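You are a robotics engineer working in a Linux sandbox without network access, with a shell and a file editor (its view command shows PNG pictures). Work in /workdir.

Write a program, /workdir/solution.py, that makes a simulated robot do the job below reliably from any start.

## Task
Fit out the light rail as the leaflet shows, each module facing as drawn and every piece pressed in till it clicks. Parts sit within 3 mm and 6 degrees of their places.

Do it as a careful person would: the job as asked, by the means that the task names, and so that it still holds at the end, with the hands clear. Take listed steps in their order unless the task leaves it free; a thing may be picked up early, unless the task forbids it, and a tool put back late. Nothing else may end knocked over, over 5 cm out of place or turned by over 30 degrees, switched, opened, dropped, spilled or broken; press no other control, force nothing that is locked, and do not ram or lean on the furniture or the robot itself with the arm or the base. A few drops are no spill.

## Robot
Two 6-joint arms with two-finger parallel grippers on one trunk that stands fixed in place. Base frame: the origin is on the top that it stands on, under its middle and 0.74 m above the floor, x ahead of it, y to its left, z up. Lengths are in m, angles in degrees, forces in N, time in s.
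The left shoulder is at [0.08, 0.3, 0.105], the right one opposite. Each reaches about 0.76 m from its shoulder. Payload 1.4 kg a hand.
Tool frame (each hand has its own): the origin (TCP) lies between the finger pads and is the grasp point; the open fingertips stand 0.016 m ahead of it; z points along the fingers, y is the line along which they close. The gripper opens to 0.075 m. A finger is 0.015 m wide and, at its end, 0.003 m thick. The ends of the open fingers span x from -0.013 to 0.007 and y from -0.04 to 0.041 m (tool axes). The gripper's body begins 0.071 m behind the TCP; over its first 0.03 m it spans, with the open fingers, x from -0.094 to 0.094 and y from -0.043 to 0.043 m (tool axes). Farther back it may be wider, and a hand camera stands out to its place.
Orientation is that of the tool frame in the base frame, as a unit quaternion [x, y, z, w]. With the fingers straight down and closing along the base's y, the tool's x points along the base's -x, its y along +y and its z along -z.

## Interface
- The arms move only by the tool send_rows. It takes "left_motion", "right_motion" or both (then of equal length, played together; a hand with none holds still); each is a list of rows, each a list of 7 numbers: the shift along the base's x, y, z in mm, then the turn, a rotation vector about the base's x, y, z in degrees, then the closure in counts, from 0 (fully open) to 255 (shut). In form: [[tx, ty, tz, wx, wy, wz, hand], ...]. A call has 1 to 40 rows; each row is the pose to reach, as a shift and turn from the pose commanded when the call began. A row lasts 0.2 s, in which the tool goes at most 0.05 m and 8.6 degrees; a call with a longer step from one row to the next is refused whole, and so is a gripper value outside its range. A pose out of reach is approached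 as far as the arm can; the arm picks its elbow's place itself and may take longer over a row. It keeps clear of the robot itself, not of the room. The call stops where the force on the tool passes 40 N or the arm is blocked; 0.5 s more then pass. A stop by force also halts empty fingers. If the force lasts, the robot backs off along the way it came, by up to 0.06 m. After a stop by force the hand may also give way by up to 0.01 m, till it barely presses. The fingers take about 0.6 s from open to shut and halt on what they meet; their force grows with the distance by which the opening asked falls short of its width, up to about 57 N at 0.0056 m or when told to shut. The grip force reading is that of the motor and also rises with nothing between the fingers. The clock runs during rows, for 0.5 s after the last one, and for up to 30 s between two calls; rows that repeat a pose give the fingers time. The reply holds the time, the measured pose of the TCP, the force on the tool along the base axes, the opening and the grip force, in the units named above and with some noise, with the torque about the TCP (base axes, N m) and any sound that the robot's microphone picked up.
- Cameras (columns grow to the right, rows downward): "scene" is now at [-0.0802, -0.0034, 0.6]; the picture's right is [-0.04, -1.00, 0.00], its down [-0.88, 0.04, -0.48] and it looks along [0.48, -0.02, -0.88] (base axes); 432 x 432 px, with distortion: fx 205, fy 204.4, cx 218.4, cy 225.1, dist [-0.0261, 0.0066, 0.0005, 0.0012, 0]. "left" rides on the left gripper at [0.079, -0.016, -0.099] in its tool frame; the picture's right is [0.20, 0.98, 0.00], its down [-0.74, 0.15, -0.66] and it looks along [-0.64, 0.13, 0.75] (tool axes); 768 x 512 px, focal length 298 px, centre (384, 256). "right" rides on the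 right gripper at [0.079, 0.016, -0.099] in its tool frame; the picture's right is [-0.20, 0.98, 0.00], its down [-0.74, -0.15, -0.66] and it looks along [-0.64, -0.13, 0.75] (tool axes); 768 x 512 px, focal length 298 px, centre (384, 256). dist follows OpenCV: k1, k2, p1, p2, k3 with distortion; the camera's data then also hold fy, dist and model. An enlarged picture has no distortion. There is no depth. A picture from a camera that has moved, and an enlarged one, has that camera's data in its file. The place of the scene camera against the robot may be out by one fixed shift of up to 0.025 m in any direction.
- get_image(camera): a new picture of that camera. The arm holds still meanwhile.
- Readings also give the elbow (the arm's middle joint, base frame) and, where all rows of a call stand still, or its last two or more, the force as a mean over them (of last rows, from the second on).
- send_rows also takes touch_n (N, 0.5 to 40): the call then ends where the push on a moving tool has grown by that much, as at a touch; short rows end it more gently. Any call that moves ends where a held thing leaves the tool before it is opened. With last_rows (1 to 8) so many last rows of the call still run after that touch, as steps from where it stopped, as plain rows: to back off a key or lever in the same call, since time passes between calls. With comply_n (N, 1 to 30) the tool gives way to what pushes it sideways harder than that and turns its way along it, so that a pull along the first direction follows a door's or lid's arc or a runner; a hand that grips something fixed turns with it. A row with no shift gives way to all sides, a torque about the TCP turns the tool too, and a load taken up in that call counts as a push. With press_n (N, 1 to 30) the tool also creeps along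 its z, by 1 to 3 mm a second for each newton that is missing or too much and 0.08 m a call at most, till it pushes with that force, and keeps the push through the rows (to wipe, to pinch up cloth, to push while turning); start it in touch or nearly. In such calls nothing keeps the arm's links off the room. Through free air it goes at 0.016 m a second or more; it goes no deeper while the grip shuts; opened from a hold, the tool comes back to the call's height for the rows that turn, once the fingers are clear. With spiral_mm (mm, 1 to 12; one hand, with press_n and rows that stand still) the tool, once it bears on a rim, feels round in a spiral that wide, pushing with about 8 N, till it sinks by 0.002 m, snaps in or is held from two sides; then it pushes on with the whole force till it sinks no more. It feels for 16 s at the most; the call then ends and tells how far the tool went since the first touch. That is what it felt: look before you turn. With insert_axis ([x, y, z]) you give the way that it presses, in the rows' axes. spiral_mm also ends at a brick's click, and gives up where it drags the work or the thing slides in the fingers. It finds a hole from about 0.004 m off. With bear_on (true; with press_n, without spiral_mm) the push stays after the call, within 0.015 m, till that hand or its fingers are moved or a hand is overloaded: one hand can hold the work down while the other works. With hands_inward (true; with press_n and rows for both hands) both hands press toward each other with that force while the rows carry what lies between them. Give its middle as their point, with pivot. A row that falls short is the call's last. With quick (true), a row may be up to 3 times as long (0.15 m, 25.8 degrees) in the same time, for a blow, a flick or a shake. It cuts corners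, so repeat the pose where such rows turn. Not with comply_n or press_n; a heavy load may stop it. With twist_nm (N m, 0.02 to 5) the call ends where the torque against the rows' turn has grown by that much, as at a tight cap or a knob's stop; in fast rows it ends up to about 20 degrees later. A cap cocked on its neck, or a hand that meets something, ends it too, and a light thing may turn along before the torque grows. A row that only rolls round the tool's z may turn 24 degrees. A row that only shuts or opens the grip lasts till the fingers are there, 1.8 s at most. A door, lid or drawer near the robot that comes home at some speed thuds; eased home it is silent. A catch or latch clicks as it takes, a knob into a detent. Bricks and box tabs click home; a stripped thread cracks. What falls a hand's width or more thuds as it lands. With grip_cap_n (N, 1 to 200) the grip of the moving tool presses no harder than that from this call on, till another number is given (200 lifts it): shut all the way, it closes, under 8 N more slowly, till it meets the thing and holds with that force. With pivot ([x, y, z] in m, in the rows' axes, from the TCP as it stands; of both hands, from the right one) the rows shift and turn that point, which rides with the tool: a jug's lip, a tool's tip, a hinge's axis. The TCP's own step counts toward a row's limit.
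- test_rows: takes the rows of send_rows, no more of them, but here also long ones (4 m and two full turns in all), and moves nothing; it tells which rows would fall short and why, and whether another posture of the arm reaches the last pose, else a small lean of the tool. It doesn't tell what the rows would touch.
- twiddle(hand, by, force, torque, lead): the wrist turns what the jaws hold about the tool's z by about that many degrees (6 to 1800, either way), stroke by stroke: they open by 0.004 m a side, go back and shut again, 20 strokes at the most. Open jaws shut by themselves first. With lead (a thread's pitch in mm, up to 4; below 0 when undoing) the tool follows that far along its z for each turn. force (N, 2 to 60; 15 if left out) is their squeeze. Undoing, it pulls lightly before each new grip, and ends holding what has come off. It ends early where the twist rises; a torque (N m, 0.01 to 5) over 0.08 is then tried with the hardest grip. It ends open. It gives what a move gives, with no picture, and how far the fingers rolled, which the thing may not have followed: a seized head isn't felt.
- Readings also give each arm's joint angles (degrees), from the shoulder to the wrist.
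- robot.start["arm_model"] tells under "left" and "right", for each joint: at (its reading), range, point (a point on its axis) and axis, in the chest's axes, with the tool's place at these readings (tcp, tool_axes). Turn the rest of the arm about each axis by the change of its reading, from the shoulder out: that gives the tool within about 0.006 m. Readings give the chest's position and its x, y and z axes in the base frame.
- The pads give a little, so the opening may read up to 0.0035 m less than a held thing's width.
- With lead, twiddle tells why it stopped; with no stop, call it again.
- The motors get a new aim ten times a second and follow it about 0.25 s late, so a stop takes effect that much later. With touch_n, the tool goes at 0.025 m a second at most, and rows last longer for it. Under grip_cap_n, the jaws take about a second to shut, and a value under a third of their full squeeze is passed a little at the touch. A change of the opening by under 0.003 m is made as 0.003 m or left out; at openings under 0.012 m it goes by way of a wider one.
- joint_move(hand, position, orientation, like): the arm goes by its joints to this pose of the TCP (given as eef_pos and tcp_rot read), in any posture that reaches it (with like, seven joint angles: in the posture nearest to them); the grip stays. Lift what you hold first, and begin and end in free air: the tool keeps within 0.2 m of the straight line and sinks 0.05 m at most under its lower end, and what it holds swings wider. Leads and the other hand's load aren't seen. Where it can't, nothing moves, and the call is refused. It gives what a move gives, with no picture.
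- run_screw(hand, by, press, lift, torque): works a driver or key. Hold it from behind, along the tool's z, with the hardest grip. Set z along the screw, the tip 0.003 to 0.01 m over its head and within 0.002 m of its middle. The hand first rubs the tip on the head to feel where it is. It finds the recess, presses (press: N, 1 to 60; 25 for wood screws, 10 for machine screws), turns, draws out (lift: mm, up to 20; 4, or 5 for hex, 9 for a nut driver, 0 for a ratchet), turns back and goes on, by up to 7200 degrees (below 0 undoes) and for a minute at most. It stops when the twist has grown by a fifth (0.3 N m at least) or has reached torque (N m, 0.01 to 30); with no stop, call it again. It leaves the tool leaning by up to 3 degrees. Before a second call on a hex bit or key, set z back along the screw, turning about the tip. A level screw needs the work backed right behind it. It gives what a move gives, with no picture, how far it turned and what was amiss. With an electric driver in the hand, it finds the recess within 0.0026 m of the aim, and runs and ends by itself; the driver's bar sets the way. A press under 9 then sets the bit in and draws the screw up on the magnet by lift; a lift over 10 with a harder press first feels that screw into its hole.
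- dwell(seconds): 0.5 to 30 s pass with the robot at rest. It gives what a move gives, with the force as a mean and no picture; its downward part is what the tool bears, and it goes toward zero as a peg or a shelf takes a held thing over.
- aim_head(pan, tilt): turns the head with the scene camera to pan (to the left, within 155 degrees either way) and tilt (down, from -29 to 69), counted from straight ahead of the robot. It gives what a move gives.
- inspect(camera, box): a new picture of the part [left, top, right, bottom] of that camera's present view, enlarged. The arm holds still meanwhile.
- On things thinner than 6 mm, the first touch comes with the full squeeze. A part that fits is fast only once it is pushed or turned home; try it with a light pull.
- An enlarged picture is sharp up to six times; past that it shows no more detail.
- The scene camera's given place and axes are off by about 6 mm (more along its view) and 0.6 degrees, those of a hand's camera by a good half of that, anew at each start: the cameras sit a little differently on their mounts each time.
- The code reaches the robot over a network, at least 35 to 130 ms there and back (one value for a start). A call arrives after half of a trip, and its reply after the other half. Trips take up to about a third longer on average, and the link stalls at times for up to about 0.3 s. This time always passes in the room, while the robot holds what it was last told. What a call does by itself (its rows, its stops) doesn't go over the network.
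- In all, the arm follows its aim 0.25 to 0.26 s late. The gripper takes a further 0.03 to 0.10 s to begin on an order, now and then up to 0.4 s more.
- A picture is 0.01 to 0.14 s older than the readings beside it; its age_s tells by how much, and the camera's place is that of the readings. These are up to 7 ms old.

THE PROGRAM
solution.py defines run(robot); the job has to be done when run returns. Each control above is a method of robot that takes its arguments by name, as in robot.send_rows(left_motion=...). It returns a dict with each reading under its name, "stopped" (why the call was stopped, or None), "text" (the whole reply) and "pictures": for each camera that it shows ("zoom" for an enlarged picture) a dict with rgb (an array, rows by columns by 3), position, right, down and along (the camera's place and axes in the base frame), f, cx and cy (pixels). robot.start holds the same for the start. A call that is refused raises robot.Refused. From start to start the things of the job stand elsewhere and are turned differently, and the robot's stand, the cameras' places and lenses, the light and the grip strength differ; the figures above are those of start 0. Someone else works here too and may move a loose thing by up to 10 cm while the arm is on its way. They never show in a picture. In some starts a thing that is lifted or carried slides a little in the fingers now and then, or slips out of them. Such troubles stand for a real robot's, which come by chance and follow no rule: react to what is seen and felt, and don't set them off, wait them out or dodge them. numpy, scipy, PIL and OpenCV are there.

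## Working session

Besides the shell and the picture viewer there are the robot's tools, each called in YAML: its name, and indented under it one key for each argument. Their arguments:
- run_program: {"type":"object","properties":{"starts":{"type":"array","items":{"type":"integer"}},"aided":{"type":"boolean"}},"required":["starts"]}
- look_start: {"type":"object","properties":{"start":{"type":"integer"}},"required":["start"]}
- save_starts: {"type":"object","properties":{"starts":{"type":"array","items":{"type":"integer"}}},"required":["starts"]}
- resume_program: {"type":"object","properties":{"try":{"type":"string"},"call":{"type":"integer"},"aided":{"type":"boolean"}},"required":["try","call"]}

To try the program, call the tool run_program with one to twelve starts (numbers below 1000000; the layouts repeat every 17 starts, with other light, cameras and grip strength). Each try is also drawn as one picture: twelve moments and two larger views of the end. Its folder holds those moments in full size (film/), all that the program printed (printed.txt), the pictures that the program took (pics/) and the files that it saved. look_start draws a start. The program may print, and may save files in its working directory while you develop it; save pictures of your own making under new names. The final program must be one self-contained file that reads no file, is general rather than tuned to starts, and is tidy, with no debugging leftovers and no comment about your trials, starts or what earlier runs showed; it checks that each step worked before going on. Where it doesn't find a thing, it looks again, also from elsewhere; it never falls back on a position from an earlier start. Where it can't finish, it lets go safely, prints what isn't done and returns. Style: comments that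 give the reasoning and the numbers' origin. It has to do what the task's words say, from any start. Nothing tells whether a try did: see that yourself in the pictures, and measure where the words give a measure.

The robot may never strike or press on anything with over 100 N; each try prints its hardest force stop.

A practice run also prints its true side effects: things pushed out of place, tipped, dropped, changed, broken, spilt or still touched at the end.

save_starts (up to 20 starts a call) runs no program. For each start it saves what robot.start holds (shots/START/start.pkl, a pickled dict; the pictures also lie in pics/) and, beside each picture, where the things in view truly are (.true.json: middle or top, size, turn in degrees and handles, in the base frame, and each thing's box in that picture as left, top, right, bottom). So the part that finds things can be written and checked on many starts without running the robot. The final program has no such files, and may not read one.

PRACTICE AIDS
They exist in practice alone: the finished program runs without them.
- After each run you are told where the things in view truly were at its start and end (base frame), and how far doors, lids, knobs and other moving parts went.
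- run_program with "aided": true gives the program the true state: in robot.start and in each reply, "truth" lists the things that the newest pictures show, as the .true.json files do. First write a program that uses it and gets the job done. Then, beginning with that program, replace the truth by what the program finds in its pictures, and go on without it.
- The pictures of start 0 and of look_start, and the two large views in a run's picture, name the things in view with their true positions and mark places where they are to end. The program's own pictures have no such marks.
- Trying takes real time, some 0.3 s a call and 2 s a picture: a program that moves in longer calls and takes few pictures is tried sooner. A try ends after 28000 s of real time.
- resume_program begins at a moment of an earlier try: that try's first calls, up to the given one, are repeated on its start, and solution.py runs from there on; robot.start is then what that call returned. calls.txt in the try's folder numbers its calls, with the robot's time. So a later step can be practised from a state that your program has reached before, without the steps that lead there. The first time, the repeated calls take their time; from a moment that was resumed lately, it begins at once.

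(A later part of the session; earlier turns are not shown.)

```bash
cd /workdir && diff -ru bak/src_r046 src; cat evholds.py
```

```text
diff -ru bak/src_r046/b_things.py src/b_things.py
--- bak/src_r046/b_things.py	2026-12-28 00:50:24.546703386 +0000
+++ src/b_things.py	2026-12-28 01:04:42.276113431 +0000
@@ -35,8 +35,9 @@
     def add(self, points, along, out, colour, depth, outline=False, weight=1.0):
         self.rows += [(p, along, out, colour, depth, outline, weight) for p in points]
 
-    def box(self, half, eye, colour):
-        """The outline of a rounded box: the rays from the eye graze the rounding of some edges."""
+    def box(self, half, eye, colour, least_steepness):
+        """The outline of a rounded box: the rays from the eye graze the rounding of some edges.
+        Faces count only if the sine of the angle from which they are seen is at least so much."""
         core = half - ROUNDING
         for k, along in enumerate(np.eye(3)):
             across = np.eye(3)[[k - 1, k - 2]]
@@ -44,7 +45,7 @@
                 middle = core * (signs @ across)
                 out = unit(np.cross(along, middle - eye))
                 out *= np.sign(out @ middle)
-                if np.all(across @ out * signs >= 0):
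+                if np.all(across @ out * signs >= 0) and max(across @ unit(eye - middle) * signs) > least_steepness:
                     ends = middle + np.outer([-1, 1], along) * (core[k] - 0.001)
                     self.add(line(*ends, round(core[k] / 0.0015)) + ROUNDING * out,
                              along, out, colour, 0.003, outline=True)
@@ -94,9 +95,11 @@
     def edges(self, eye):
         """What shows of it from a point in its own frame. At under 12 degrees, its top doesn't."""
         e, top = Edges(), self.half[2]
-        # A cap shines when seen at a slant, so away from the rail any drab colour will do for it.
-        loose = self.in_rail is None and not isinstance(self.spot, Hold)
-        e.box(self.half, eye, "drab" if self.is_cap and loose else self.colour)
+        # A cap shines when seen at a slant, so on the bench any drab colour will do for it. In a hand it
+        # has drab things behind it, and its faces that are seen from under 17 degrees are left out.
+        held = isinstance(self.spot, Hold)
+        loose = self.in_rail is None and not held
+        e.box(self.half, eye, "drab" if self.is_cap and loose else self.colour, 0.3 if self.is_cap and held else -1)
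         steepness = (eye[2] - top) / norm(eye)
         if self.is_cap or steepness < 0.2:
             return e
diff -ru bak/src_r046/c_vision.py src/c_vision.py
--- bak/src_r046/c_vision.py	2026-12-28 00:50:24.546736626 +0000
+++ src/c_vision.py	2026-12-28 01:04:42.276809432 +0000
@@ -133,6 +133,8 @@
         keep &= ~against_rail
     elif thing.colour == "dark":
         edges["colour"][against_rail] = "dark"
+        if isinstance(thing.spot, Hold):        # the dark dividers would be taken for its long edges
+            keep &= ~(against_rail & (edges["along"][:, 1] != 0))
     return {name: column[keep] for name, column in edges.items()}
 
 
diff -ru bak/src_r046/d_estimate.py src/d_estimate.py
--- bak/src_r046/d_estimate.py	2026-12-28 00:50:24.546600696 +0000
+++ src/d_estimate.py	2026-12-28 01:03:05.111300454 +0000
@@ -72,16 +72,18 @@
 
 class Hold:
     """Where a part is in a hand. The flat pads centre and square it; between them it may lie
-    anyhow, and slide."""
+    anyhow, and slide. A cap is too plain to show how far it has turned there, so it is taken to
+    be turned as it was when it was picked up."""
     level = False
 
-    def __init__(self, arm, in_tool):
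-        self.arm, self.estimate = arm, arm.estimate
+    def __init__(self, arm, part):
+        self.arm, self.estimate, in_tool = arm, arm.estimate, inv(arm.tool) @ part.spot.T
+        self.plain, self.upset = part.is_cap, not part.spot.level
         across = np.argmax(abs(in_tool[1, :3]))
         way = in_tool[:3, across] * np.sign(in_tool[1, across])
         square = nudge(np.r_[0, 0, 0, np.cross(way, Y)])[:3, :3]
         self.middle, self.turned = in_tool[:3, 3] * [1, 0, 1], square @ in_tool[:3, :3]
-        self.own = self.estimate.add(spread([1.2, 0.25, 1.2], [0.4, 1.5, 0.4]))
+        self.own = self.estimate.add(spread([1.2, 0.25, 1.2], [0.4, 0.4 if self.plain else 1.5, 0.4]))
         self.index = np.r_[self.own, arm.errors]
 
     def in_tool(self, x=None):
@@ -95,8 +97,13 @@
     def T(self):
         return self.model(self.estimate.x)
 
+    @property
+    def doubtful(self):
+        """Whether a cap may have turned after all. Being short, it would snap in even 9 degrees askew."""
+        return self.plain and (self.upset or norm(self.estimate.x[self.own[:3]]) > 0.003)
+
     def shifts(self):
-        return [(self.own, spread([mm, 0.02, mm], [0.1, degrees, 0.1]))
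+        return [(self.own, spread([mm, 0.02, mm], [0.1, 0.05 if self.plain else degrees, 0.1]))
                 for mm, degrees in ((0.15, 0.3), (3, 6), (7, 20))]
 
 
diff -ru bak/src_r046/i_plan.py src/i_plan.py
--- bak/src_r046/i_plan.py	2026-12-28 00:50:24.546894736 +0000
+++ src/i_plan.py	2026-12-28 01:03:05.112843745 +0000
@@ -45,6 +45,8 @@
         # To be pressed straight in, it has to be held across its width, at the middle of its top.
         self.seats = ((across[:, 1] == 1) & (abs(pads[:, 0]) < part.half[0] / 2) & (pads[:, 2] > 0)
                       & (-self.poses[:, 2, 2] > np.cos(np.radians(38))))
+        if isinstance(part.spot, Hold) and part.spot.doubtful:       # the bench has to set it straight
+            self.seats[-1] = False
 
 
 def hover(T, straight_up=False):
diff -ru bak/src_r046/l_job.py src/l_job.py
--- bak/src_r046/l_job.py	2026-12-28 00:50:24.546954026 +0000
+++ src/l_job.py	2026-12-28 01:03:05.112563035 +0000
@@ -149,7 +149,7 @@
         if not -0.004 < arm.opening - move.width < 0.002:
             arm.grip(move.opening)
             raise Setback("the fingers didn't close on it")
-        part.spot = Hold(arm, inv(arm.tool) @ part.spot.T)
+        part.spot = Hold(arm, part)
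         arm.withdraw(hover(arm.tool))
         self.check_hold(arm, part)
 
@@ -244,6 +244,8 @@
         self.world.sight(self.check_hold(part.spot.arm, part), self.world.rail, frame=part.seat())
         off = gap(self.world.rail.spot.T @ seat, part.spot.T)
         trace(1, "miss", off)
+        if part.spot.doubtful:
+            raise Setback("it has slid in the fingers")
         return off
 
     def recover(self):
@@ -251,6 +253,8 @@
         part = self.world.held()
         if part and part.spot.arm.opening < 2 * part.half.min() - 0.005:
             self.world.lose(part)
+        elif part:
+            part.spot.upset = True
         for arm in self.world.arms:
             if arm.tool[2, 3] < 0.065:
                 with contextlib.suppress(Setback):
# re-runs the stored sightings of held caps with the present source (or OLD=1: as recorded)
exec(open('/workdir/dev.py').read())
LEVEL=int(os.environ.get('L',0))
exec(os.environ.get('P',''))
class FakeArm:
    def __init__(s): s.estimate=Estimate();s.errors=np.zeros(0,int)
    def model(s): return lambda x:s.tool
def tl(T): return np.degrees(np.arccos(np.clip(T[2,2],-1,1)))
out=[];only=sys.argv[1:]
for f in sorted(glob.glob('/workdir/holds/*.pkl')):
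    if only and not any(o in f for o in only): continue
    rows=pickle.load(open(f,'rb'))
    for h in sorted({r['hold'] for r in rows}):
        R=[r for r in rows if r['hold']==h];arm=FakeArm();part=Part(R[0]['name'],'dark',R[0]['slot']);arm.tool=R[0]['tool'];part.spot=Spot(Estimate(),arm.tool@R[0]['before']);part.spot=Hold(arm,part);first=part.spot.in_tool();seq=[]
        for r in R:
            arm.tool=r['tool']
            if os.environ.get('SLIDE') and len(R)>3 and r is R[int(os.environ['SLIDE'])]: part.spot.middle=part.spot.middle+arm.tool[2,:3]*[1,0,1]*float(os.environ.get('MM',6))/1000
            if os.environ.get('OLD'): ok,now=r['ok'],r['after']
            else:
                p=Picture({**r['data'],'rgb':cv2.imdecode(r['data']['rgb'],1)});sh=p.hidden.shape
                p.hidden,p.rail=[np.unpackbits(r[k]).reshape(sh).astype(np.float32) for k in('hidden','rail')]
                p.index,p.model,p.camera=np.zeros(0,int),(lambda x,r=r:r['cam']),arm
                ok=sight(arm.estimate,p,part,r['boxes'],part.spot.shifts());now=part.spot.in_tool()
            T=arm.tool@now;t=r['truth'];g=gap(first,now)
            seq.append((r['call'],ok,g[0]*1000,g[2]*1000,np.degrees(g[4]),tl(T)-t['tilt'] if t else 0,(T[2,3]-t['centre'][2])*1000 if t else 0,t['centre'][2] if t else 1))
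        S=np.array(seq,float);out.append((R[0]['run'],S))
        if abs(S[:,4]).max()>2.5 or abs(S[:,5]).max()>2.5 or not S[:,1].all() or np.hypot(S[:,2],S[:,3]).max()>2.5:
            print(R[0]['run'],int(S[0,0]),'seat' if S[-1,7]<0.04 and len(S)>3 else 'bench',' '.join('%s(%.1f %.1f %.1f|%.0f)'%('' if s[1] else 'NO',*s[2:6]) for s in S))
last=np.array([S[-1] for _,S in out if len(S)>3]);print(len(out),'holds',len(last),'long; tilt error at the end pct',np.percentile(abs(last[:,5]),[50,90,100]).round(1),'turn',np.percentile(abs(last[:,4]),[50,90,100]).round(1),'shift x',np.percentile(abs(last[:,2]),[50,90,100]).round(1),'unseen',sum((S[:,1]==0).sum() for _,S in out))
```

```bash
cd /workdir && cat src/header.txt src/a_geom.py src/b_things.py
```

```text
"""Fits out the light rail: the feed, five light modules and two end caps, as the leaflet shows.

1. The head's camera surveys the bench for the leaflet, the rail and the parts. Each hand's camera
   then looks at the rail, which shows how far that arm's readings are off, and the yellow arrow is
   sought, which tells the rail's ends apart.
2. For each part in the leaflet's order, a close look tells which way round it lies. A planner picks
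   an arm and a grasp, with stops on the bench where the part has to be turned or handed over.
3. Every take and every insertion is steered by the hand's camera, which measures the part against
   the fingers and against the rail. The push then grows till the part is heard to snap in.
4. A step that fails is tried again in another way. A part that has been moved or has slipped out
   of the fingers is sought anew, however it lies.

Lengths are in metres, angles in degrees unless they are in a rotation vector, forces in newtons.
"""
import contextlib
import copy
import itertools

import cv2
import numpy as np
from scipy.linalg import block_diag
from scipy.spatial.transform import Rotation

# ------------------------------------------------------------------ poses
# A pose is a 4 x 4 matrix. Most helpers also take stacks of them.

X, Y, Z = np.eye(3)
CORNERS = np.array([(x, y, z) for x in (-1, 1) for y in (-1, 1) for z in (-1, 1)])


def turn(axis, degrees):
    """Rotation matrices about the axis with this index."""
    a = np.radians(degrees)
    R = np.zeros(np.shape(a) + (3, 3))
    i, j = (axis + 1) % 3, (axis + 2) % 3
    R[..., axis, axis] = 1
    R[..., i, i] = R[..., j, j] = np.cos(a)
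    R[..., j, i] = np.sin(a)
    R[..., i, j] = -np.sin(a)
    return R


def pose(R=np.eye(3), t=(0, 0, 0)):
    T = np.zeros(np.broadcast_shapes(np.shape(R)[:-2], np.shape(t)[:-1]) + (4, 4))
    T[..., :3, :3], T[..., :3, 3], T[..., 3, 3] = R, t, 1
    return T


def shift(x=0.0, y=0.0, z=0.0):
    return pose(t=(x, y, z))


def flat(x, y, yaw):
    """A pose on the bench top."""
    return pose(turn(2, yaw), np.stack(np.broadcast_arrays(x, y, 0.0), -1))


def inv(T):
    Rt = np.swapaxes(T[..., :3, :3], -1, -2)
    return pose(Rt, -(Rt @ T[..., :3, 3:])[..., 0])


def apply(T, P):
    """Points P carried by the pose T, or by each pose of a stack."""
    t = T[..., None, :3, 3] if T.ndim > 2 else T[:3, 3]
    return np.asarray(P) @ np.swapaxes(T[..., :3, :3], -1, -2) + t


def nudge(x):
    """The pose for six numbers: a shift (m) and a rotation vector (rad)."""
    x = np.asarray(x, float)
    return pose(Rotation.from_rotvec(x[..., 3:]).as_matrix(), x[..., :3])


def gap(A, B):
    """The six numbers that lead from pose A to pose B, in A's axes."""
    T = inv(A) @ B
    return np.concatenate([T[..., :3, 3], Rotation.from_matrix(T[..., :3, :3]).as_rotvec()], -1)


def spread(mm, degrees):
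    """Standard deviations for such six numbers."""
    return np.r_[np.broadcast_to(mm, 3) / 1000, np.radians(np.broadcast_to(degrees, 3))]


def variance(mm, degrees):
    return np.diag(spread(mm, degrees) ** 2)


def heading(v):
    return np.degrees(np.arctan2(v[..., 1], v[..., 0]))


def norm(v):
    return np.linalg.norm(v, axis=-1)


def unit(v):
    return v / (norm(v)[..., None] + 1e-12)


def ramp(x, zero, one):
    return np.clip((x - zero) / (one - zero), 0, 1)


def line(a, b, n):
    """The middles of n equal pieces of the line from a to b."""
    t = (np.arange(n)[:, None] + 0.5) / n
    return np.array(a) * (1 - t) + np.array(b) * t


# ------------------------------------------------------------------ the arm
# Lengths and limits are those of robot.start["arm_model"], written out so that the inverse has a
# closed form. Joints, the same for both arms: swing, shoulder, elbow, wrist pitch, wrist side, roll.

SIDE = {"left": 1, "right": -1}
SHOULDER = np.array([0.02, 0, 0.105])
UPPER_ARM = 0.264
FOREARM = np.array([0.245, 0, 0.06])
WRIST_LINK = 0.074
WRIST_TO_TCP = np.array([0.044, 0, 0.1663])
# A degree inside the stops. The elbow is straight at 14, near which the robot loses its way.
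LOWEST = np.array([-147, -87, 21, -87, -87, -117.0])
HIGHEST = np.array([147, 117, 174, 87, 87, 117.0])
DOWN = np.diag([-1.0, 1, -1])
FEET = {side: shift(0.06, 0.3 * sign) for side, sign in SIDE.items()}       # under the swing axes


def arm_frames(foot, q):
    """Poses of the upper arm, the forearm, the wrist link, the wrist and the tool."""
    q = np.asarray(q, float)
    upper = foot @ pose(turn(2, q[..., 0])) @ pose(turn(1, q[..., 1]), SHOULDER)
    fore = upper @ pose(turn(1, q[..., 2] - 90), UPPER_ARM * Z)
    link = fore @ pose(turn(1, q[..., 3] - 90), FOREARM)
    wrist = link @ pose(turn(0, q[..., 4]), -WRIST_LINK * Z)
    tool = wrist @ pose(turn(2, q[..., 5]) @ DOWN) @ pose(t=WRIST_TO_TCP)
    return upper, fore, link, wrist, tool


def forward(foot, q):
    return arm_frames(foot, q)[-1]


def inverse(foot, T, least_elbow=None):
    """Joint angles, elbow up, for tool poses; not a number where a pose is too far. Given a least
    angle for the elbow, the arm instead points there and falls short."""
    T = inv(foot) @ T
    w = T[..., :3, 3] - T[..., :3, :3] @ WRIST_TO_TCP
    swing = heading(w)
    R = turn(2, -swing) @ T[..., :3, :3]
    aside = np.degrees(np.arcsin(np.clip(R[..., 1, 2], -1, 1)))
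    pitch = np.degrees(np.arctan2(-R[..., 0, 2], -R[..., 2, 2]))
    roll = heading((turn(0, -aside) @ turn(1, -pitch) @ R @ DOWN)[..., 0])
    out = norm(w[..., :2]) - SHOULDER[0] + WRIST_LINK * np.sin(np.radians(pitch))
    up = w[..., 2] - SHOULDER[2] + WRIST_LINK * np.cos(np.radians(pitch))
    a, b = UPPER_ARM, norm(FOREARM)
    cosine = (out ** 2 + up ** 2 - a * a - b * b) / (2 * a * b)
    bend, straight = np.arccos(np.clip(cosine, -1, 1)), np.arctan2(FOREARM[2], FOREARM[0])
    if least_elbow is None:
        bend = np.where(cosine < 1, bend, np.nan)
    else:
        bend = np.maximum(bend, np.radians(least_elbow) - straight)
    shoulder = np.degrees(np.arctan2(out, up) - np.arctan2(b * np.sin(bend), a + b * np.cos(bend)))
    elbow = np.degrees(bend + straight)
    return np.stack([swing, shoulder, elbow, pitch + 180 - shoulder - elbow, aside, roll], -1)
# ------------------------------------------------------------------ the things
# Sizes are measured in close-up pictures, with a module's 58 x 40 mm as the scale.
# A part's frame is at the middle of its body: x along the rail, toward a module's button or the
# feed's lamps, and z up as it sits in the rail. The rail's frame is on the bench under its middle,
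# x from the feed's end to the other end; the yellow arrow is then on the wall at -y.

MODULE = np.array([0.029, 0.020, 0.013])          # half sizes
CAP = np.array([0.011, 0.020, 0.0155])
ROUNDING = 0.0018
BUTTON_X, BUTTON_HEIGHT = 0.0145, 0.005
PITCH = 0.062                                     # 58 mm, 1 mm of play and a divider of 3 mm
DIVIDERS = np.r_[-0.212, PITCH * np.arange(-3, 4), 0.212]
RAIL_END, WALL_IN, WALL_OUT = 0.2135, 0.0205, 0.0232
FLOOR, COPPER_TOP, DIVIDER_TOP, WALL_TOP = 0.007, 0.0074, 0.0126, 0.016
SCREWS = [np.array([x, y, 0.006]) for x in (-0.124, 0.124) for y in (-0.033, 0.033)]
LABEL = np.array([[-0.181, -WALL_OUT, 0.002], [-0.153, -WALL_OUT, 0.0125]])
# The leaflet's frame is under the middle of its stand; the board faces -y and leans back.
BOARD_FOOT, BOARD_TOP, BOARD_HALF = np.array([0, -0.0965, 0]), np.array([0, 0.045, 0.265]), 0.21

# What the leaflet shows, in the order of its steps: name, colour, slot counted from the arrow's
# end. The feed's socket and every display are toward that end; the caps' ribs are up.
BUILD = [("feed module", "grey", 1), ("green module", "green", 2), ("red module", "red", 3),
         ("white module", "white", 4), ("yellow module", "yellow", 5),
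         ("purple module", "purple", 6), ("first end cap", "dark", 0),
         ("second end cap", "dark", 7)]


class Edges:
    """Points on the edges that a thing shows: where, the way along the edge, the way out of the
    colour that it bounds, how deep that colour is, and whether the edge is part of the outline."""

    def __init__(self):
        self.rows = []

    def add(self, points, along, out, colour, depth, outline=False, weight=1.0):
        self.rows += [(p, along, out, colour, depth, outline, weight) for p in points]

    def box(self, half, eye, colour, least_steepness):
        """The outline of a rounded box: the rays from the eye graze the rounding of some edges.
        Faces count only if the sine of the angle from which they are seen is at least so much."""
        core = half - ROUNDING
        for k, along in enumerate(np.eye(3)):
            across = np.eye(3)[[k - 1, k - 2]]
            for signs in ((1, 1), (1, -1), (-1, 1), (-1, -1)):
                middle = core * (signs @ across)
                out = unit(np.cross(along, middle - eye))
                out *= np.sign(out @ middle)
                if np.all(across @ out * signs >= 0) and max(across @ unit(eye - middle) * signs) > least_steepness:
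                    ends = middle + np.outer([-1, 1], along) * (core[k] - 0.001)
                    self.add(line(*ends, round(core[k] / 0.0015)) + ROUNDING * out,
                             along, out, colour, 0.003, outline=True)

    def rectangle(self, x0, x1, y, z, eye, outward, colour, depth):
        """Seen from under 30 degrees, its far end runs into the outline."""
        for x, s in ((x0, -1), (x1, 1)):
            if s * eye[0] > 1.7 * (z - eye[2]):
                self.add(line((x, 0.001 - y, z), (x, y - 0.001, z), 8), Y, X * s * outward, colour, depth)
            self.add(line((x0 + 0.001, s * y, z), (x1 - 0.001, s * y, z), 9), X, Y * s * outward,
                     colour, depth)

    def arc(self, centre, radius, towards, half_angle, outward, colour, depth, n=14):
        for out in turn(2, towards + np.linspace(-half_angle, half_angle, n))[:, :, 0]:
            self.add([centre + radius * out], np.array([-out[1], out[0], 0]), out * outward,
                     colour, depth)

    def include(self, other, T, weight):
        R = T[:3, :3]
        self.rows += [(R @ p + T[:3, 3], R @ along, R @ out, colour, depth, False, w * weight)
                      for p, along, out, colour, depth, _, w in other.rows]

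    def table(self):
        names = ("at", "along", "out", "colour", "depth", "outline", "weight")
        return {name: np.array(column) for name, column in zip(names, zip(*self.rows))}


class Part:
    """A module or an end cap."""

    def __init__(self, name, colour, slot):
        self.name, self.colour, self.slot = name, colour, slot
        self.is_cap = colour == "dark"
        self.half = CAP if self.is_cap else MODULE
        self.usual_face = ON_END[0] if self.is_cap else UPRIGHT       # how it lies at first
        self.spot = None          # where it lies on the bench, while it does and is found
        self.last_seen = 0.3 * X  # where to begin a search for it
        self.sought = False       # whether there has been a search since it was last seen
        self.way_known = False    # whether its top has been seen well enough to tell which way round it is
        self.failures = []        # side and tool pose of each vain try to take, lay or seat it
        self.in_rail = None       # pose in the rail's frame, once it is there

    def seat(self):
        """Its place in the rail's frame."""
        return shift(DIVIDERS[self.slot:self.slot + 2].mean(), 0, FLOOR + self.half[2])

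    def edges(self, eye):
        """What shows of it from a point in its own frame. At under 12 degrees, its top doesn't."""
        e, top = Edges(), self.half[2]
        # A cap shines when seen at a slant, so on the bench any drab colour will do for it. In a hand it
        # has drab things behind it, and its faces that are seen from under 17 degrees are left out.
        held = isinstance(self.spot, Hold)
        loose = self.in_rail is None and not held
        e.box(self.half, eye, "drab" if self.is_cap and loose else self.colour, 0.3 if self.is_cap and held else -1)
        steepness = (eye[2] - top) / norm(eye)
        if self.is_cap or steepness < 0.2:
            return e
        if self.colour == "grey":
            e.rectangle(-0.025, 0.025, 0.015, top, eye, -1, "light", 0.002)       # the dark label
            e.rectangle(-0.021, -0.0028, 0.0085, top, eye, 1, "white", 0.001)     # the socket's frame
        else:
            # The display's digits are red too, but from under 30 degrees glare hides them and its darkness.
            face = "light" if self.colour == "red" else self.colour
            e.rectangle(-0.0254, -0.0015, 0.009, top, eye, -1, face if steepness > 0.5 else self.colour, 0.002)
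            near = heading(eye - BUTTON_X * X)
            e.arc(np.array([BUTTON_X, 0, top]), 0.0117, near, 80, -1, face, 0.0012)
            if self.colour != "white":
                e.arc(np.array([BUTTON_X, 0, top + BUTTON_HEIGHT]), 0.01, near + 180, 95, 1,
                      "white", 0.003)
        return e

    def screens(self, T):
        """Boxes with which a thing hides some of its own edges: here, one inside the round button."""
        return [(T, half * [0.85, 0.85, 1]) for T, half in self.boxes(T)[1:]]

    def boxes(self, T):
        """The space that it fills, as pairs of a pose and half sizes."""
        if self.colour in ("dark", "grey"):
            return [(T, self.half)]
        button = T @ shift(BUTTON_X, 0, self.half[2] + BUTTON_HEIGHT / 2)
        return [(T, self.half), (button, np.array([0.0105, 0.0105, BUTTON_HEIGHT / 2]))]

    def balls(self, T):
        """Its corners, edges and faces as balls."""
        grid = np.mgrid[-1:2, -1:2, -1:2].reshape(3, -1).T
        return balls(apply(T, (self.half - 0.004) * grid), 0.005)

    def lowest(self, R):
        """How far it reaches below its middle when turned by R."""
        return np.abs(R[..., 2, :]) @ (self.half - ROUNDING) + ROUNDING

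    def resting(self, face, x, y, yaw):
        """Poses on the bench; face turns the part so that the wanted side is up."""
        return flat(x, y, yaw) @ pose(face, self.lowest(face) * Z)

    def laid_flat(self, T):
        """The resting pose that is nearest to this one."""
        face = max((UPRIGHT, *ON_END, *ON_SIDE, OVERTURNED), key=lambda face: face[2] @ T[2, :3])
        R = T[:3, :3] @ face.T
        return self.resting(face, *T[:2, 3], heading(R[:, 0] + np.cross(R[:, 1], Z)))


UPRIGHT = np.eye(3)
ON_END = [turn(1, -90), turn(1, 90)]
ON_SIDE = [turn(0, 90), turn(0, -90)]
OVERTURNED = turn(0, 180)
FLIPS = [np.eye(4)] + [pose(turn(axis, 180)) for axis in range(3)]      # these leave a box's shape alone


class Rail:
    """The rail, with the parts that are in it so far."""
    name, colour = "rail", None

    def __init__(self, parts):
        self.parts, self.spot = parts, None

    def fitted(self):
        return [p for p in self.parts if p.in_rail is not None]

    def edges(self, eye):
        e, taken = Edges(), [p.slot for p in self.fitted()]
        for slot in range(8):
            if slot in taken:
                continue
            a, b = DIVIDERS[slot:slot + 2]
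            # The floor mirrors a divider, so its foot is a less sure edge than its top.
            for x, s in ((a + 0.0015, 1), (b - 0.0015, -1)):
                z, weight = (COPPER_TOP, 0.6) if s * (eye[0] - x) > 0 else (DIVIDER_TOP, 1.0)
                e.add(line((x, -0.017, z), (x, 0.017, z), 12), Y, X * s, "shade", 0.0015,
                      weight=weight)
            if 0 < slot < 7:
                for y, s in ((-0.009, -1), (-0.004, 1), (0.004, -1), (0.009, 1)):
                    e.add(line((a + 0.007, y, COPPER_TOP), (b - 0.007, y, COPPER_TOP), 6), X, Y * s,
                          "copper", 0.002)
        for s in (-1, 1):
            e.add(line((-0.21, s * WALL_OUT, WALL_TOP), (0.21, s * WALL_OUT, WALL_TOP), 60), X,
                  Y * s, "white", 0.0012, outline=True)
            for y in (-0.0218, 0.0218):
                e.add([(s * RAIL_END, y, WALL_TOP)], Y, X * s, "white", 0.003, outline=True)
        for screw in SCREWS:
            e.arc(screw, 0.0034, 0, 162, 1, "white", 0.0017, n=10)
        for p in self.fitted():
            e.include(p.edges(apply(inv(p.in_rail), eye)), p.in_rail, 0.5)
        return e

    def screens(self, T):
        half = np.array([RAIL_END, (WALL_OUT - WALL_IN) / 2, WALL_TOP / 2])
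        walls = [(T @ shift(0, s * (WALL_IN + half[1]), half[2]), half) for s in (-1, 1)]
        return walls + [(T @ p.in_rail, p.half - 0.0008) for p in self.fitted()]

    def boxes(self, T):
        body = (T @ shift(z=WALL_TOP / 2), np.array([RAIL_END, WALL_OUT, WALL_TOP / 2]))
        feet = [(T @ shift(x, 0, 0.003), np.array([0.01, 0.043, 0.003])) for x in (-0.124, 0.124)]
        return [body] + feet


class Leaflet:
    """The leaflet on its stand, which the arms have to keep clear of."""
    name, colour = "leaflet", None
    up = BOARD_TOP - BOARD_FOOT
    board = pose(turn(0, -heading(up[[2, 1]])), (BOARD_FOOT + BOARD_TOP) / 2)

    def __init__(self):
        self.spot = None

    def edges(self, eye):
        e = Edges()
        for s, middle in ((-1, BOARD_FOOT), (1, BOARD_TOP)):
            across = s * BOARD_HALF * X
            e.add(line(middle - across, middle + across, 40), X, s * unit(self.up), "pale", 0.005)
            e.add(line(BOARD_FOOT + across, BOARD_TOP + across, 30), unit(self.up), s * X, "pale", 0.005)
            e.add(line(BOARD_FOOT + across, across - BOARD_FOOT, 20), Y, s * X, "pale", 0.005)
        e.add(line(-BOARD_HALF * X, BOARD_HALF * X, 40) - BOARD_FOOT, X, Y, "pale", 0.005)
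        return e

    def screens(self, T):
        return self.boxes(T)[:1]

    def boxes(self, T):
        """The board, and the stand behind it as steps under the board."""
        boxes = [(T @ self.board, np.array([BOARD_HALF, 0.004, norm(self.up) / 2]))]
        for share in (0.05, 0.45, 0.85):
            _, front, top = BOARD_FOOT + share * self.up
            half = np.array([BOARD_HALF, (-BOARD_FOOT[1] - front) / 2, top / 2])
            boxes.append((T @ shift(0, front + half[1], half[2]), half))
        return boxes


# ------------------------------------------------------------------ the robot's own shape
# Taken from pictures of the hand and the trunk. A finger is a wedge; each of its sections gives
# z, the least and the greatest x, and the thickness, in the tool's frame.

TIP = 0.016
FINGER = np.array([[TIP, -0.006, 0.006, 0.003], [0.0, -0.017, 0.007, 0.006],
                   [-0.025, -0.042, 0.008, 0.013], [-0.049, -0.088, 0.009, 0.026],
                   [-0.062, -0.094, 0.009, 0.030]])
PALM = np.array([[x, y, z] for x in (-0.094, 0.009) for y in (-0.047, 0.047)
                 for z in (-0.062, -0.085)])
FULL_OPENING = 0.075


class Fingers:
    """The outline of the fingers' ends as the hand's camera has it, fitted to many pictures."""
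    name, colour = "fingers", None

    def __init__(self, opening):
        self.opening = opening

    def edges(self, eye):
        e = Edges()
        for ends, out, n in (([(5.9, 3.2, 14), (6.9, 6.7, -10)], Y, 12),       # the back
                             ([(5.9, 0.5, 16.2), (5.9, 2, 16.2)], Z, 2),       # the tip
                             ([(4.4, 0, 16), (-5, 0, 16)], Z, 6),              # the pad's end
                             ([(-8.7, 0, 12), (-21.9, 0, -4)], -X, 8)):        # its slanted side
            for mirror in ([1, 1, 1], [1, -1, 1]):
                a, b = (np.array(ends) / 1000 + self.opening / 2 * Y) * mirror
                e.add(line(a, b, n), unit(b - a), out * mirror, "dark", 0.0012)
        return e

    def screens(self, T):
        return []


def balls(points, radius):
    return np.c_[points, np.full(len(points), radius)]


def placed(T, some):
    radii = np.broadcast_to(some[:, 3:], T.shape[:-2] + (len(some), 1))
    return np.concatenate([apply(T, some[:, :3]), radii], -1)


def hand_balls(side, opening):
    """The hand as balls (x, y, z, radius) in the tool's frame: fingers first, then its bulk."""
    fingers = []
    for z in (0.0145, 0.009, 0.002, -0.008, -0.02, -0.035, -0.056):
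        low, high, thick = (np.interp(-z, -FINGER[:, 0], FINGER[:, k]) for k in (1, 2, 3))
        radius = min(thick / 2, 0.008)
        for x in np.linspace(low + radius, high - radius, 3):
            fingers += [(x, s * (opening / 2 + thick - radius), z, radius) for s in (-1, 1)]
    y = -0.018 * SIDE[side]
    bulk = [balls([(x, y, -0.076) for x in (-0.082, -0.044, -0.006) for y in (-0.034, 0, 0.034)],
                  0.015),
            balls(line((-0.044, 0, -0.085), (-0.044, 0, -0.19), 3), 0.034),
            balls(line((-0.015, 0, -0.115), (0.08, y, -0.11), 4), 0.009),
            balls([(0.088, y, -0.11)], 0.017)]
    return np.array(fingers), np.vstack(bulk)


LINK_BALLS = [balls(line((0, 0, 0.02), (0, 0, 0.24), 10), 0.029 + 0.011 * np.linspace(-1, 1, 10) ** 2),
              np.vstack([balls([(0, 0, 0), (0.02, 0, 0.05)], 0.055),
                         balls(line((0.04, 0, 0.06), (0.27, 0, 0.06), 5), 0.043)]),
              balls([(0.04, 0, -0.03), (0.045, 0, -0.074), (0.075, 0, -0.074)], 0.037)]
TRUNK_BALLS = np.vstack([balls([(0, 0, 0.012)], 0.058), balls([(0, 0, 0.07)], 0.045),
                         balls(line((0, 0, 0.09), (-0.16, 0, 0.56), 16), 0.026)])
FOOT_BALLS = balls(line((0, 0, 0), (0.015, 0, 0.13), 3), 0.052)
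FOOT_PLATE = np.array([0.04, 0.102, 0.008])
FOOT_GUARD = np.array([0.033, 0.11, 0.064])       # the robot itself keeps its hands out of this box
```

```bash
cd /workdir && cat src/c_vision.py src/d_estimate.py
```

```text
# ------------------------------------------------------------------ seeing
# Colours are told by ratios, which brightness and a mild colour cast leave alone. Each map goes
# from 0 to 1. Upright faces mirror the blue bench, so the neutral colours allow some blue; glare
# pales the others, so they go by hue.

def blueness(r, b):
    return (b - r) / (b + r + 20)


COLOURS = {
    "bench": lambda r, g, b: (ramp(blueness(r, b), 0.25, 0.42) * ramp(g / (r + 5), 1.0, 1.3)
                              * ramp(b / (g + 5), 0.95, 1.15)),
    "copper": lambda r, g, b: (ramp(blueness(r, b), -0.18, -0.35) * ramp(g / (r + 5), 0.3, 0.42)
                               * ramp(g / (r + 5), 0.87, 0.77)),
    "white": lambda r, g, b: (ramp(np.minimum(r, b), 60, 140) * ramp(g / (r + 5), 0.75, 0.85)
                              * ramp(blueness(r, b), 0.35, 0.2)),
    "warm": lambda r, g, b: ramp(blueness(r, b), 0.05, -0.15),
    "dark": lambda r, g, b: ramp(np.maximum(r, g), 115, 80) * ramp(abs(blueness(r, b)), 0.42, 0.25),
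    "shade": lambda r, g, b: ramp(np.maximum(r, g), 190, 60) * ramp(abs(blueness(r, b)), 0.42, 0.25),
    "drab": lambda r, g, b: ramp(np.maximum(r, g), 200, 160) * ramp(abs(blueness(r, b)), 0.42, 0.25),
    "grey": lambda r, g, b: ramp(abs(blueness(r, b)), 0.35, 0.2) * ramp(g, 30, 60) * ramp(g, 225, 185),
    "red": lambda r, g, b: (ramp((r - np.maximum(g, b)) / (r + 30), 0.14, 0.28)
                            * ramp((g - b) / (abs(r - b) + 5), 0.34, 0.26)),
    "green": lambda r, g, b: ramp((g - np.maximum(r, b)) / (g + 30), 0.045, 0.15),
    "yellow": lambda r, g, b: ramp(blueness(r, b), -0.2, -0.38) * ramp(g / (r + 5), 0.62, 0.72),
    "purple": lambda r, g, b: (ramp((r - g) / (r + 30), 0.0, 0.1)
                               * ramp((b - g) / (b + 30), 0.04, 0.17)),
    "pale": lambda r, g, b: np.minimum(r, b) / 200,
    "light": lambda r, g, b: np.minimum(np.maximum(r, g) / 150, 1),
}
NEUTRAL = ("white", "grey", "dark")       # parts of these colours can be taken for each other at a glance


def sample(image, uv, outside=np.nan):
    """The image at the pixels uv. OpenCV wants them as a table with short rows."""
    n = uv.size // 2
    table = np.zeros((n // 256 + 1, 256, 2), np.float32)
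    table.reshape(-1, 2)[:n] = uv.reshape(-1, 2)
    out = cv2.remap(image, table, None, cv2.INTER_LINEAR, borderMode=cv2.BORDER_CONSTANT,
                    borderValue=(outside,) * 3)
    return out.reshape(-1, *image.shape[2:])[:n].reshape(uv.shape[:-1] + image.shape[2:])


class Picture:
    """An undistorted picture, the pose T of its camera, where the robot hides the view and where
    the rail is."""

    def __init__(self, data):
        rgb = data["rgb"].astype(np.float32)
        # Exposures differ by a quarter either way, so the bench's blue is brought to its usual 150.
        few = rgb[::6, ::6]
        blues = np.r_[few[COLOURS["bench"](*cv2.split(few)) > 0.8][:, 2], [150] * 200]
        self.rgb = rgb * np.float32(np.clip(150 / np.percentile(blues, 60), 0.8, 1.25))
        self.f, self.centre = data["f"], np.array([data["cx"], data["cy"]]) - 0.5
        axes = Rotation.from_matrix(np.c_[data["right"], data["down"], data["along"]])
        self.T = pose(axes.as_matrix(), data["position"])
        self.hidden, self.rail = np.zeros((2, *self.rgb.shape[:2]), np.float32)
        self.maps = {}

    @property
    def eye(self):
        return self.T[:3, 3]

    def pixels(self, P):
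        C = (P - self.eye) @ self.T[:3, :3]
        return np.clip(self.centre + self.f * C[..., :2] / np.maximum(C[..., 2:], 1e-3), -9e3, 9e3)

    def hide_hull(self, P, margin):
        hull = cv2.convexHull(self.pixels(P).astype(np.int32))
        cv2.fillConvexPoly(self.hidden, hull, 1)
        cv2.polylines(self.hidden, [hull], True, 1, max(1, round(2 * margin * self.f)))

    def fill_box(self, mask, T, half):
        """Marks the pixels of a box, or of as much of it as lies in front of the camera."""
        P = apply(T, half * np.mgrid[-1:1:5j, -1:1:5j, -1:1:5j].reshape(3, -1).T)
        P = P[unit(P - self.eye) @ self.T[:3, 2] > 0.15]
        if len(P):
            cv2.fillConvexPoly(mask, cv2.convexHull(self.pixels(P).astype(np.int32)), 1)

    def covered(self, boxes):
        mask = np.zeros_like(self.hidden)
        for T, half in boxes:
            self.fill_box(mask, T, half + 0.003)
        return mask

    def hide_balls(self, some, margin):
        for ball in some:
            way = ball[:3] - self.eye
            if unit(way) @ self.T[:3, 2] > 0.45:
                a = unit(np.cross(way, self.T[:3, 0]))
                rim = turn(2, np.arange(0, 360, 30))[:, :2, 0] @ [a, np.cross(unit(way), a)]
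                self.hide_hull(ball[:3] + rim * (ball[3] + margin), 0)

    def hide_hand(self, tool, opening):
        for s in (-1, 1):
            rings = [[(x, s * (opening / 2 + y), z) for x in (low, high) for y in (0, thick)]
                     for z, low, high, thick in FINGER]
            for a, b in zip(rings, rings[1:]):
                self.hide_hull(apply(tool, a + b), 0.01)
        self.hide_hull(apply(tool, PALM), 0.015)

    def map(self, colour, blur=0):
        """How much each pixel is of this colour; not a number where the robot hides it."""
        if (colour, blur) not in self.maps:
            m = COLOURS[colour](*cv2.split(cv2.GaussianBlur(self.rgb, (0, 0), 0.7)))
            m = cv2.GaussianBlur(m, (0, 0), blur) if blur else m
            self.maps[colour, blur] = np.where(self.hidden > 0, np.nan, m).astype(np.float32)
        return self.maps[colour, blur]

    def read(self, colour, P, blur=0):
        return sample(self.map(colour, blur), self.pixels(P))


def behind(P, eye, boxes):
    """Which of the points P some box hides from the eye. A box doesn't hide its own surface."""
    hit = np.zeros(len(P), bool)
    for T, half in boxes:
        start, way = apply(inv(T), eye), (P - eye) @ T[:3, :3] + 1e-12
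        a, b = (-half - start) / way, (half - start) / way
        enter, leave = np.minimum(a, b).max(1), np.maximum(a, b).min(1)
        hit |= ((leave - enter) * norm(way) > 0.0015) & (enter < 1 - 0.002 / norm(way)) & (leave > 0)
    return hit


def visible_edges(thing, T, picture, blockers):
    """The table of a thing's edges at the pose T, but for those that these boxes or it itself hide."""
    edges = thing.edges(apply(inv(T), picture.eye)).table()
    P = apply(T, edges["at"])
    keep = ~behind(P, picture.eye, blockers + thing.screens(T))
    # Against the white rail, a light outline is lost, and a dark one shows only by its darkness.
    against_rail = edges["outline"] & (sample(picture.rail, picture.pixels(P), 0) > 0)
    if thing.colour in ("white", "grey"):
        keep &= ~against_rail
    elif thing.colour == "dark":
        edges["colour"][against_rail] = "dark"
        if isinstance(thing.spot, Hold):        # the dark dividers would be taken for its long edges
            keep &= ~(against_rail & (edges["along"][:, 1] != 0))
    return {name: column[keep] for name, column in edges.items()}


def likeness(picture, edges, poses, blur=0, on_bench=True):
    """For each pose, the sum over the edges of how well their two sides match, and how many of the
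    edges are in view. A loose thing's outline should have the bench outside it."""
    total, count = np.zeros(len(poses)), np.zeros(len(poses))
    for colour in set(edges["colour"]):
        for outline in (False, True):
            k = (edges["colour"] == colour) & (edges["outline"] == outline)
            if k.any():
                at, out, depth = edges["at"][k], edges["out"][k], edges["depth"][k, None]
                inner = picture.read(colour, apply(poses, at - out * depth), blur)
                beyond = apply(poses, at + out * np.maximum(depth, 0.0025 * outline))
                if outline and on_bench:
                    match = inner * picture.read("bench", beyond, blur)
                else:
                    match = inner - picture.read(colour, beyond, blur)
                total += np.nansum(match, 1)
                count += np.isfinite(match).sum(1)
    return total, count


def evolve(score, T, cover, basin):
    """The best pose near T, given its covariance. A match shows only within its basin, so poses are
    first strewn densely enough to hit it, and the best of them bred. Then a cloud narrows in."""
    draw, firmness = np.random.default_rng(0), np.linalg.inv(cover)

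    def ranked(x, progress):
        return x[np.argsort((x @ firmness * x).sum(1) - score(T @ nudge(x), progress))]

    def cloud(cover, n):
        return draw.normal(size=(n, 6)) @ np.linalg.cholesky(cover).T

    mean, narrow = np.zeros(6), np.linalg.inv(firmness + np.linalg.inv(basin))
    cells = np.sqrt(np.linalg.det(cover) / np.linalg.det(narrow))
    if cells > 8:
        x = cloud(cover, int(np.clip(30 * cells, 400, 8000)))
        for width in (0.8, 0.6, 0.4):
            x = np.repeat(ranked(x, 0)[:40], 12, 0) + width * cloud(narrow, 480)
        mean = ranked(x, 0)[0]
    for progress in (0, 0.2, 0.4, 0.6, 0.8):
        best = ranked(np.vstack([mean, mean + cloud(narrow, 200)]), progress)[:20]
        mean, narrow = best.mean(0), 1.2 * np.cov(best.T) + 0.1 * narrow
    return T @ nudge(mean)


def search(picture, thing, T, cover, blockers, frame=None, on_bench=True):
    """Coarse fit by colours. The covariance is that of the given frame, else of T."""
    frame = T if frame is None else frame
    edges, rest = visible_edges(thing, T, picture, blockers), inv(frame) @ T
    if not len(edges["at"]):
        return T
    size = np.median(norm(apply(rest, edges["at"])))
    widest = min(cover[:3, :3].max() ** 0.5 / 2, 0.002) * picture.f / norm(frame[:3, 3] - picture.eye)

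    def score(frames, progress):
        blur = round(widest * (1 - progress) ** 2)
        return np.concatenate([likeness(picture, edges, some @ rest, blur, on_bench)[0]
                               for some in np.array_split(frames, 1 + len(frames) // 1000)])

    return evolve(score, frame, cover, variance(3, np.degrees(0.003 / size))) @ rest


def find_edges(picture, edges, T, reach):
    """Looks across each expected edge, up to reach pixels, for the sharpest step out of its colour.
    Gives the steps' pixels, the directions looked along, which were in view and which found."""
    P = apply(T, edges["at"])
    uv = picture.pixels(P)
    along, out = (picture.pixels(P + 1e-4 * edges[k] @ T[:3, :3].T) - uv for k in ("along", "out"))
    across = unit(along[:, ::-1] * [1, -1])
    across *= np.sign((across * out).sum(1))[:, None]
    offsets = np.arange(-reach - 2, reach + 2.1, 0.5)
    strip = uv[:, None] + across[:, None] * offsets[:, None]
    colour = np.zeros(strip.shape[:2])
    for name in set(edges["colour"]):
        k = edges["colour"] == name
        colour[k] = sample(picture.map(name), strip[k])
    rgb = sample(picture.rgb, strip, 0)
    step = norm(rgb[:, :-4] - rgb[:, 4:])
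    before, here, after = step[:, 1:-3], step[:, 2:-2], step[:, 3:-1]
    leaves = np.clip(np.nan_to_num(colour[:, :-8] - colour[:, 8:]), 0, 0.6)
    gain = here * leaves * (here >= before) * (here >= after)
    k = np.arange(len(P)), gain.argmax(1)
    peak = 0.25 * (before[k] - after[k]) / (before[k] - 2 * here[k] + after[k] - 1e-6)
    in_view = np.isfinite(colour).all(1) & ((P - picture.eye) @ picture.T[:3, 2] > 0.03)
    found = in_view & (gain[k] > 2.5)
    # No edge can show where a thing has its own colour behind it, as a cap has in the rail's floor.
    in_view &= found | ~((colour.min(1) > 0.5) & edges["outline"] & (sample(picture.rail, uv, 0) > 0))
    return uv + across * (offsets[k[1] + 4] + peak * found)[:, None], across, in_view, found


class Fit:
    """A thing's pose T, fitted to its edges in some pictures, starting from a pose with this
    covariance in the given frame. share is the part of the edges in view that agree with the result,
    count their number, and cover the covariance that remains."""

    def __init__(self, pictures, thing, T, cover, blockers, frame=None, reaches=(6, 4, 2.5, 1.5)):
        frame = T if frame is None else frame
        rest, x = inv(frame) @ T, np.zeros(6)
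        for reach in reaches:
            now = frame @ nudge(x) @ rest
            views = []
            for picture in pictures:
                # An enlarged picture is searched over more of its pixels, though a smaller angle.
                wide = reach * np.sqrt(max(picture.f / pictures[0].f, 1))
                edges = visible_edges(thing, now, picture, blockers)
                uv, across, in_view, found = find_edges(picture, edges, now, wide)
                views.append((picture, apply(rest, edges["at"][found]), uv[found], across[found],
                              edges["weight"][found], wide, in_view.sum()))
            for _ in range(4):
                F = frame @ nudge(x)
                # The first pose holds the fit back only till the edges have been picked out.
                H = np.linalg.inv(cover) / (9 if reach == reaches[-1] else 1)
                g, self.count = -H @ x, 0
                for picture, at, uv, across, weight, wide, _ in views:
                    P = apply(F, at)
                    miss = ((uv - picture.pixels(P)) * across).sum(1)
                    C = apply(inv(picture.T), P)
                    pull = np.c_[across, -(across * C[:, :2]).sum(1) / C[:, 2]] * picture.f / C[:, 2:]
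                    pull = pull @ picture.T[:3, :3].T @ F[:3, :3]
                    J = np.c_[pull, np.cross(at, pull)]
                    w = weight ** 2 / (1 + (3 * miss / wide) ** 2)
                    H, g = H + J.T @ (J * w[:, None]), g + J.T @ (w * miss)
                    self.count += int((abs(miss) < 0.6 * wide).sum())
                x = x + np.linalg.solve(H, g)
        self.T = frame @ nudge(x) @ rest
        self.misses = sum(view[-1] for view in views) - self.count
        self.share = self.count / max(self.count + self.misses, 1)
        self.cover = np.linalg.inv(H)


def ribbed(picture, T, blockers):
    """Whether a cap at T has its ribs on the face that is its top there; None if that doesn't show.
    The three ribs are 5 mm apart, and their flanks show as thin lines when seen from the side."""
    P = apply(T, np.stack(np.broadcast_arrays(np.arange(-90, 91)[:, None] * 1e-4,
                                              np.linspace(-0.011, 0.011, 88), CAP[2]), -1))
    x, _, z = unit(apply(inv(T), picture.eye) - CAP * Z)
    probes = P[::30, ::29].reshape(-1, 3)
    hidden = behind(probes, picture.eye, blockers) | np.isnan(picture.read("drab", probes))
    if abs(x) < 0.2 or z < 0.35 or hidden.any():
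        return None
    strips = sample(picture.rgb, picture.pixels(P)).reshape(len(P), 4, -1).mean(-1)
    sharp, soft = (cv2.GaussianBlur(strips, (1, 0), 0, sigmaY=sigma) for sigma in (1.5, 8))
    lines = abs(sharp - soft)
    peaks = cv2.dilate(lines, np.ones((7, 1))).mean(1)
    faintest = np.min([peaks[k:k + 41] for k in (20, 70, 120)], 0).max()
    trace(1, "ribs", round(faintest, 2), round(np.median(lines), 2), round(x, 1), round(z, 1), round(norm(T[:3, 3] - picture.eye), 2))
    # Grain alone gives lines of up to 2.5 times the median; ribs give over 10 times.
    return faintest > 5 * np.median(lines)
# ------------------------------------------------------------------ what is where
# The joint readings are off by degrees and the cameras by millimetres. One Kalman filter holds
# these errors together with the places of the things; every sighting of a thing that lies flat on
# the bench improves both.

class Estimate:
    """The filter: all unknowns x, and their covariance."""

    def __init__(self):
        self.x, self.cover = np.zeros(0), np.zeros((0, 0))

    def add(self, sigma, guess=0):
        """Takes in new unknowns and gives their indices."""
        self.x = np.r_[self.x, guess + np.zeros(len(sigma))]
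        self.cover = block_diag(self.cover, np.diag(np.square(sigma)))
        return np.arange(len(self.x) - len(sigma), len(self.x))

    def loosen(self, index, sigma):
        """Allows that these unknowns have changed by so much."""
        self.cover = self.cover.copy()
        self.cover[index, index] += np.square(sigma)

    @staticmethod
    def slope(model, index, x):
        """The pose that the model gives for x, and how it changes with x."""
        T, J = model(x), np.zeros((6, len(x)))
        J[:, index] = gap(T, np.array([model(x + 1e-5 * e) for e in np.eye(len(x))[index]])).T / 1e-5
        return T, J

    def doubt(self, model, index):
        """The covariance of a model's pose."""
        J = self.slope(model, index, self.x)[1]
        return J @ self.cover @ J.T

    def update(self, model, index, seen, cover):
        """Takes in a measured pose, unless it is over seven standard deviations off."""
        x = self.x
        for _ in range(3):
            T, J = self.slope(model, index, x)
            miss = gap(T, seen) + J @ (x - self.x)
            S = J @ self.cover @ J.T + cover
            gain = self.cover @ J.T @ np.linalg.inv(S)
            x = self.x + gain @ miss
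        if miss @ np.linalg.solve(S, miss) > 7 ** 2:
            return False
        self.x, self.cover = x, self.cover - gain @ S @ gain.T
        return True


class Spot:
    """Where a thing lies: a first pose, and unknown corrections to it along the base's axes.
    Height and tilt are unknown only for a thing that isn't flat on the bench."""

    def __init__(self, estimate, T, mm=50, degrees=15, level=True):
        self.estimate, self.first, self.level = estimate, T, level
        self.free = [0, 1, 5] if level else list(range(6))
        self.index = estimate.add(spread(mm, degrees)[self.free])

    def model(self, x):
        change = np.zeros(6)
        change[self.free] = x[self.index]
        return pose(nudge(change)[:3, :3] @ self.first[:3, :3], self.first[:3, 3] + change[:3])

    @property
    def T(self):
        return self.model(self.estimate.x)

    def shifts(self):
        """How much a loose thing may have been nudged, by degrees of surprise."""
        return [(self.index, spread(mm, degrees)[self.free]) for mm, degrees in ((0.1, 0.1), (6, 8))]


class Hold:
    """Where a part is in a hand. The flat pads centre and square it; between them it may lie
    anyhow, and slide. A cap is too plain to show how far it has turned there, so it is taken to
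    be turned as it was when it was picked up."""
    level = False

    def __init__(self, arm, part):
        self.arm, self.estimate, in_tool = arm, arm.estimate, inv(arm.tool) @ part.spot.T
        self.plain, self.upset = part.is_cap, not part.spot.level
        across = np.argmax(abs(in_tool[1, :3]))
        way = in_tool[:3, across] * np.sign(in_tool[1, across])
        square = nudge(np.r_[0, 0, 0, np.cross(way, Y)])[:3, :3]
        self.middle, self.turned = in_tool[:3, 3] * [1, 0, 1], square @ in_tool[:3, :3]
        self.own = self.estimate.add(spread([1.2, 0.25, 1.2], [0.4, 0.4 if self.plain else 1.5, 0.4]))
        self.index = np.r_[self.own, arm.errors]

    def in_tool(self, x=None):
        x = self.estimate.x if x is None else x
        return pose(t=self.middle) @ nudge(x[self.own]) @ pose(self.turned)

    def model(self, x):
        return self.arm.model()(x) @ self.in_tool(x)

    @property
    def T(self):
        return self.model(self.estimate.x)

    @property
    def doubtful(self):
        """Whether a cap may have turned after all. Being short, it would snap in even 9 degrees askew."""
        return self.plain and (self.upset or norm(self.estimate.x[self.own[:3]]) > 0.003)

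    def shifts(self):
        return [(self.own, spread([mm, 0.02, mm], [0.1, 0.05 if self.plain else degrees, 0.1]))
                for mm, degrees in ((0.15, 0.3), (3, 6), (7, 20))]


def sight(estimate, picture, thing, blockers, changes, frame=np.eye(4), guess=None, cover=None):
    """Fits a thing near where it is expected, and tells the filter. While the fit is poor, it allows
    for ever greater changes, given as unknowns and their spread. The frame, given in the thing's own,
    is about the middle of what is seen of it. Tells whether the thing was there."""
    def model(x):
        return inv(picture.model(x)) @ thing.spot.model(x) @ frame

    picture.T, T = picture.model(estimate.x), thing.spot.T if guess is None else guess
    least = 8 if isinstance(thing.spot, Hold) else 18 if thing.colour == "dark" else 30       # edge points
    if likeness(picture, visible_edges(thing, T, picture, blockers), T[None])[1][0] < least:
        return False
    index = np.unique(np.r_[picture.index, thing.spot.index])
    best, needed = None, 0.6
    for change in changes:
        trial = copy.copy(estimate)
        trial.loosen(*change)
        doubt = 2 * trial.doubt(model, index) + variance(0.7, 0.3) if cover is None else cover
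        # Edges alone find a thing that is within a few pixels; colours have to bring it that near.
        near = change is changes[0] and np.diag(doubt)[:3].max() < 0.0016 ** 2
        found = T if near else search(picture, thing, T, doubt, blockers, T @ frame, thing.spot.level)
        fit = Fit([picture], thing, found, np.diag(np.diag(doubt)), blockers, found @ frame)
        if change is not changes[0] and thing.colour and isinstance(thing.spot, Spot):
            needed = max(needed, 0.8)           # some edges of a loose part would also fit elsewhere
        if fit.share > needed and fit.count >= least and trial.update(
                model, index, inv(picture.T) @ fit.T @ frame, fit.cover + variance(0.1, 0.05)):
            best, needed = trial, fit.share + 0.05 + 3 / fit.count
        trace(2 if fit.share > 0.8 and best is trial else 1, "sight", thing.name, best is trial, round(fit.share, 2), fit.count, "moved", gap(thing.spot.T @ frame, fit.T @ frame), "sig", np.sqrt(np.diag(doubt)))
        if needed > 0.88:
            break
    if best:
        estimate.x, estimate.cover = best.x, best.cover
        picture.T = picture.model(estimate.x)
    return best is not None
```

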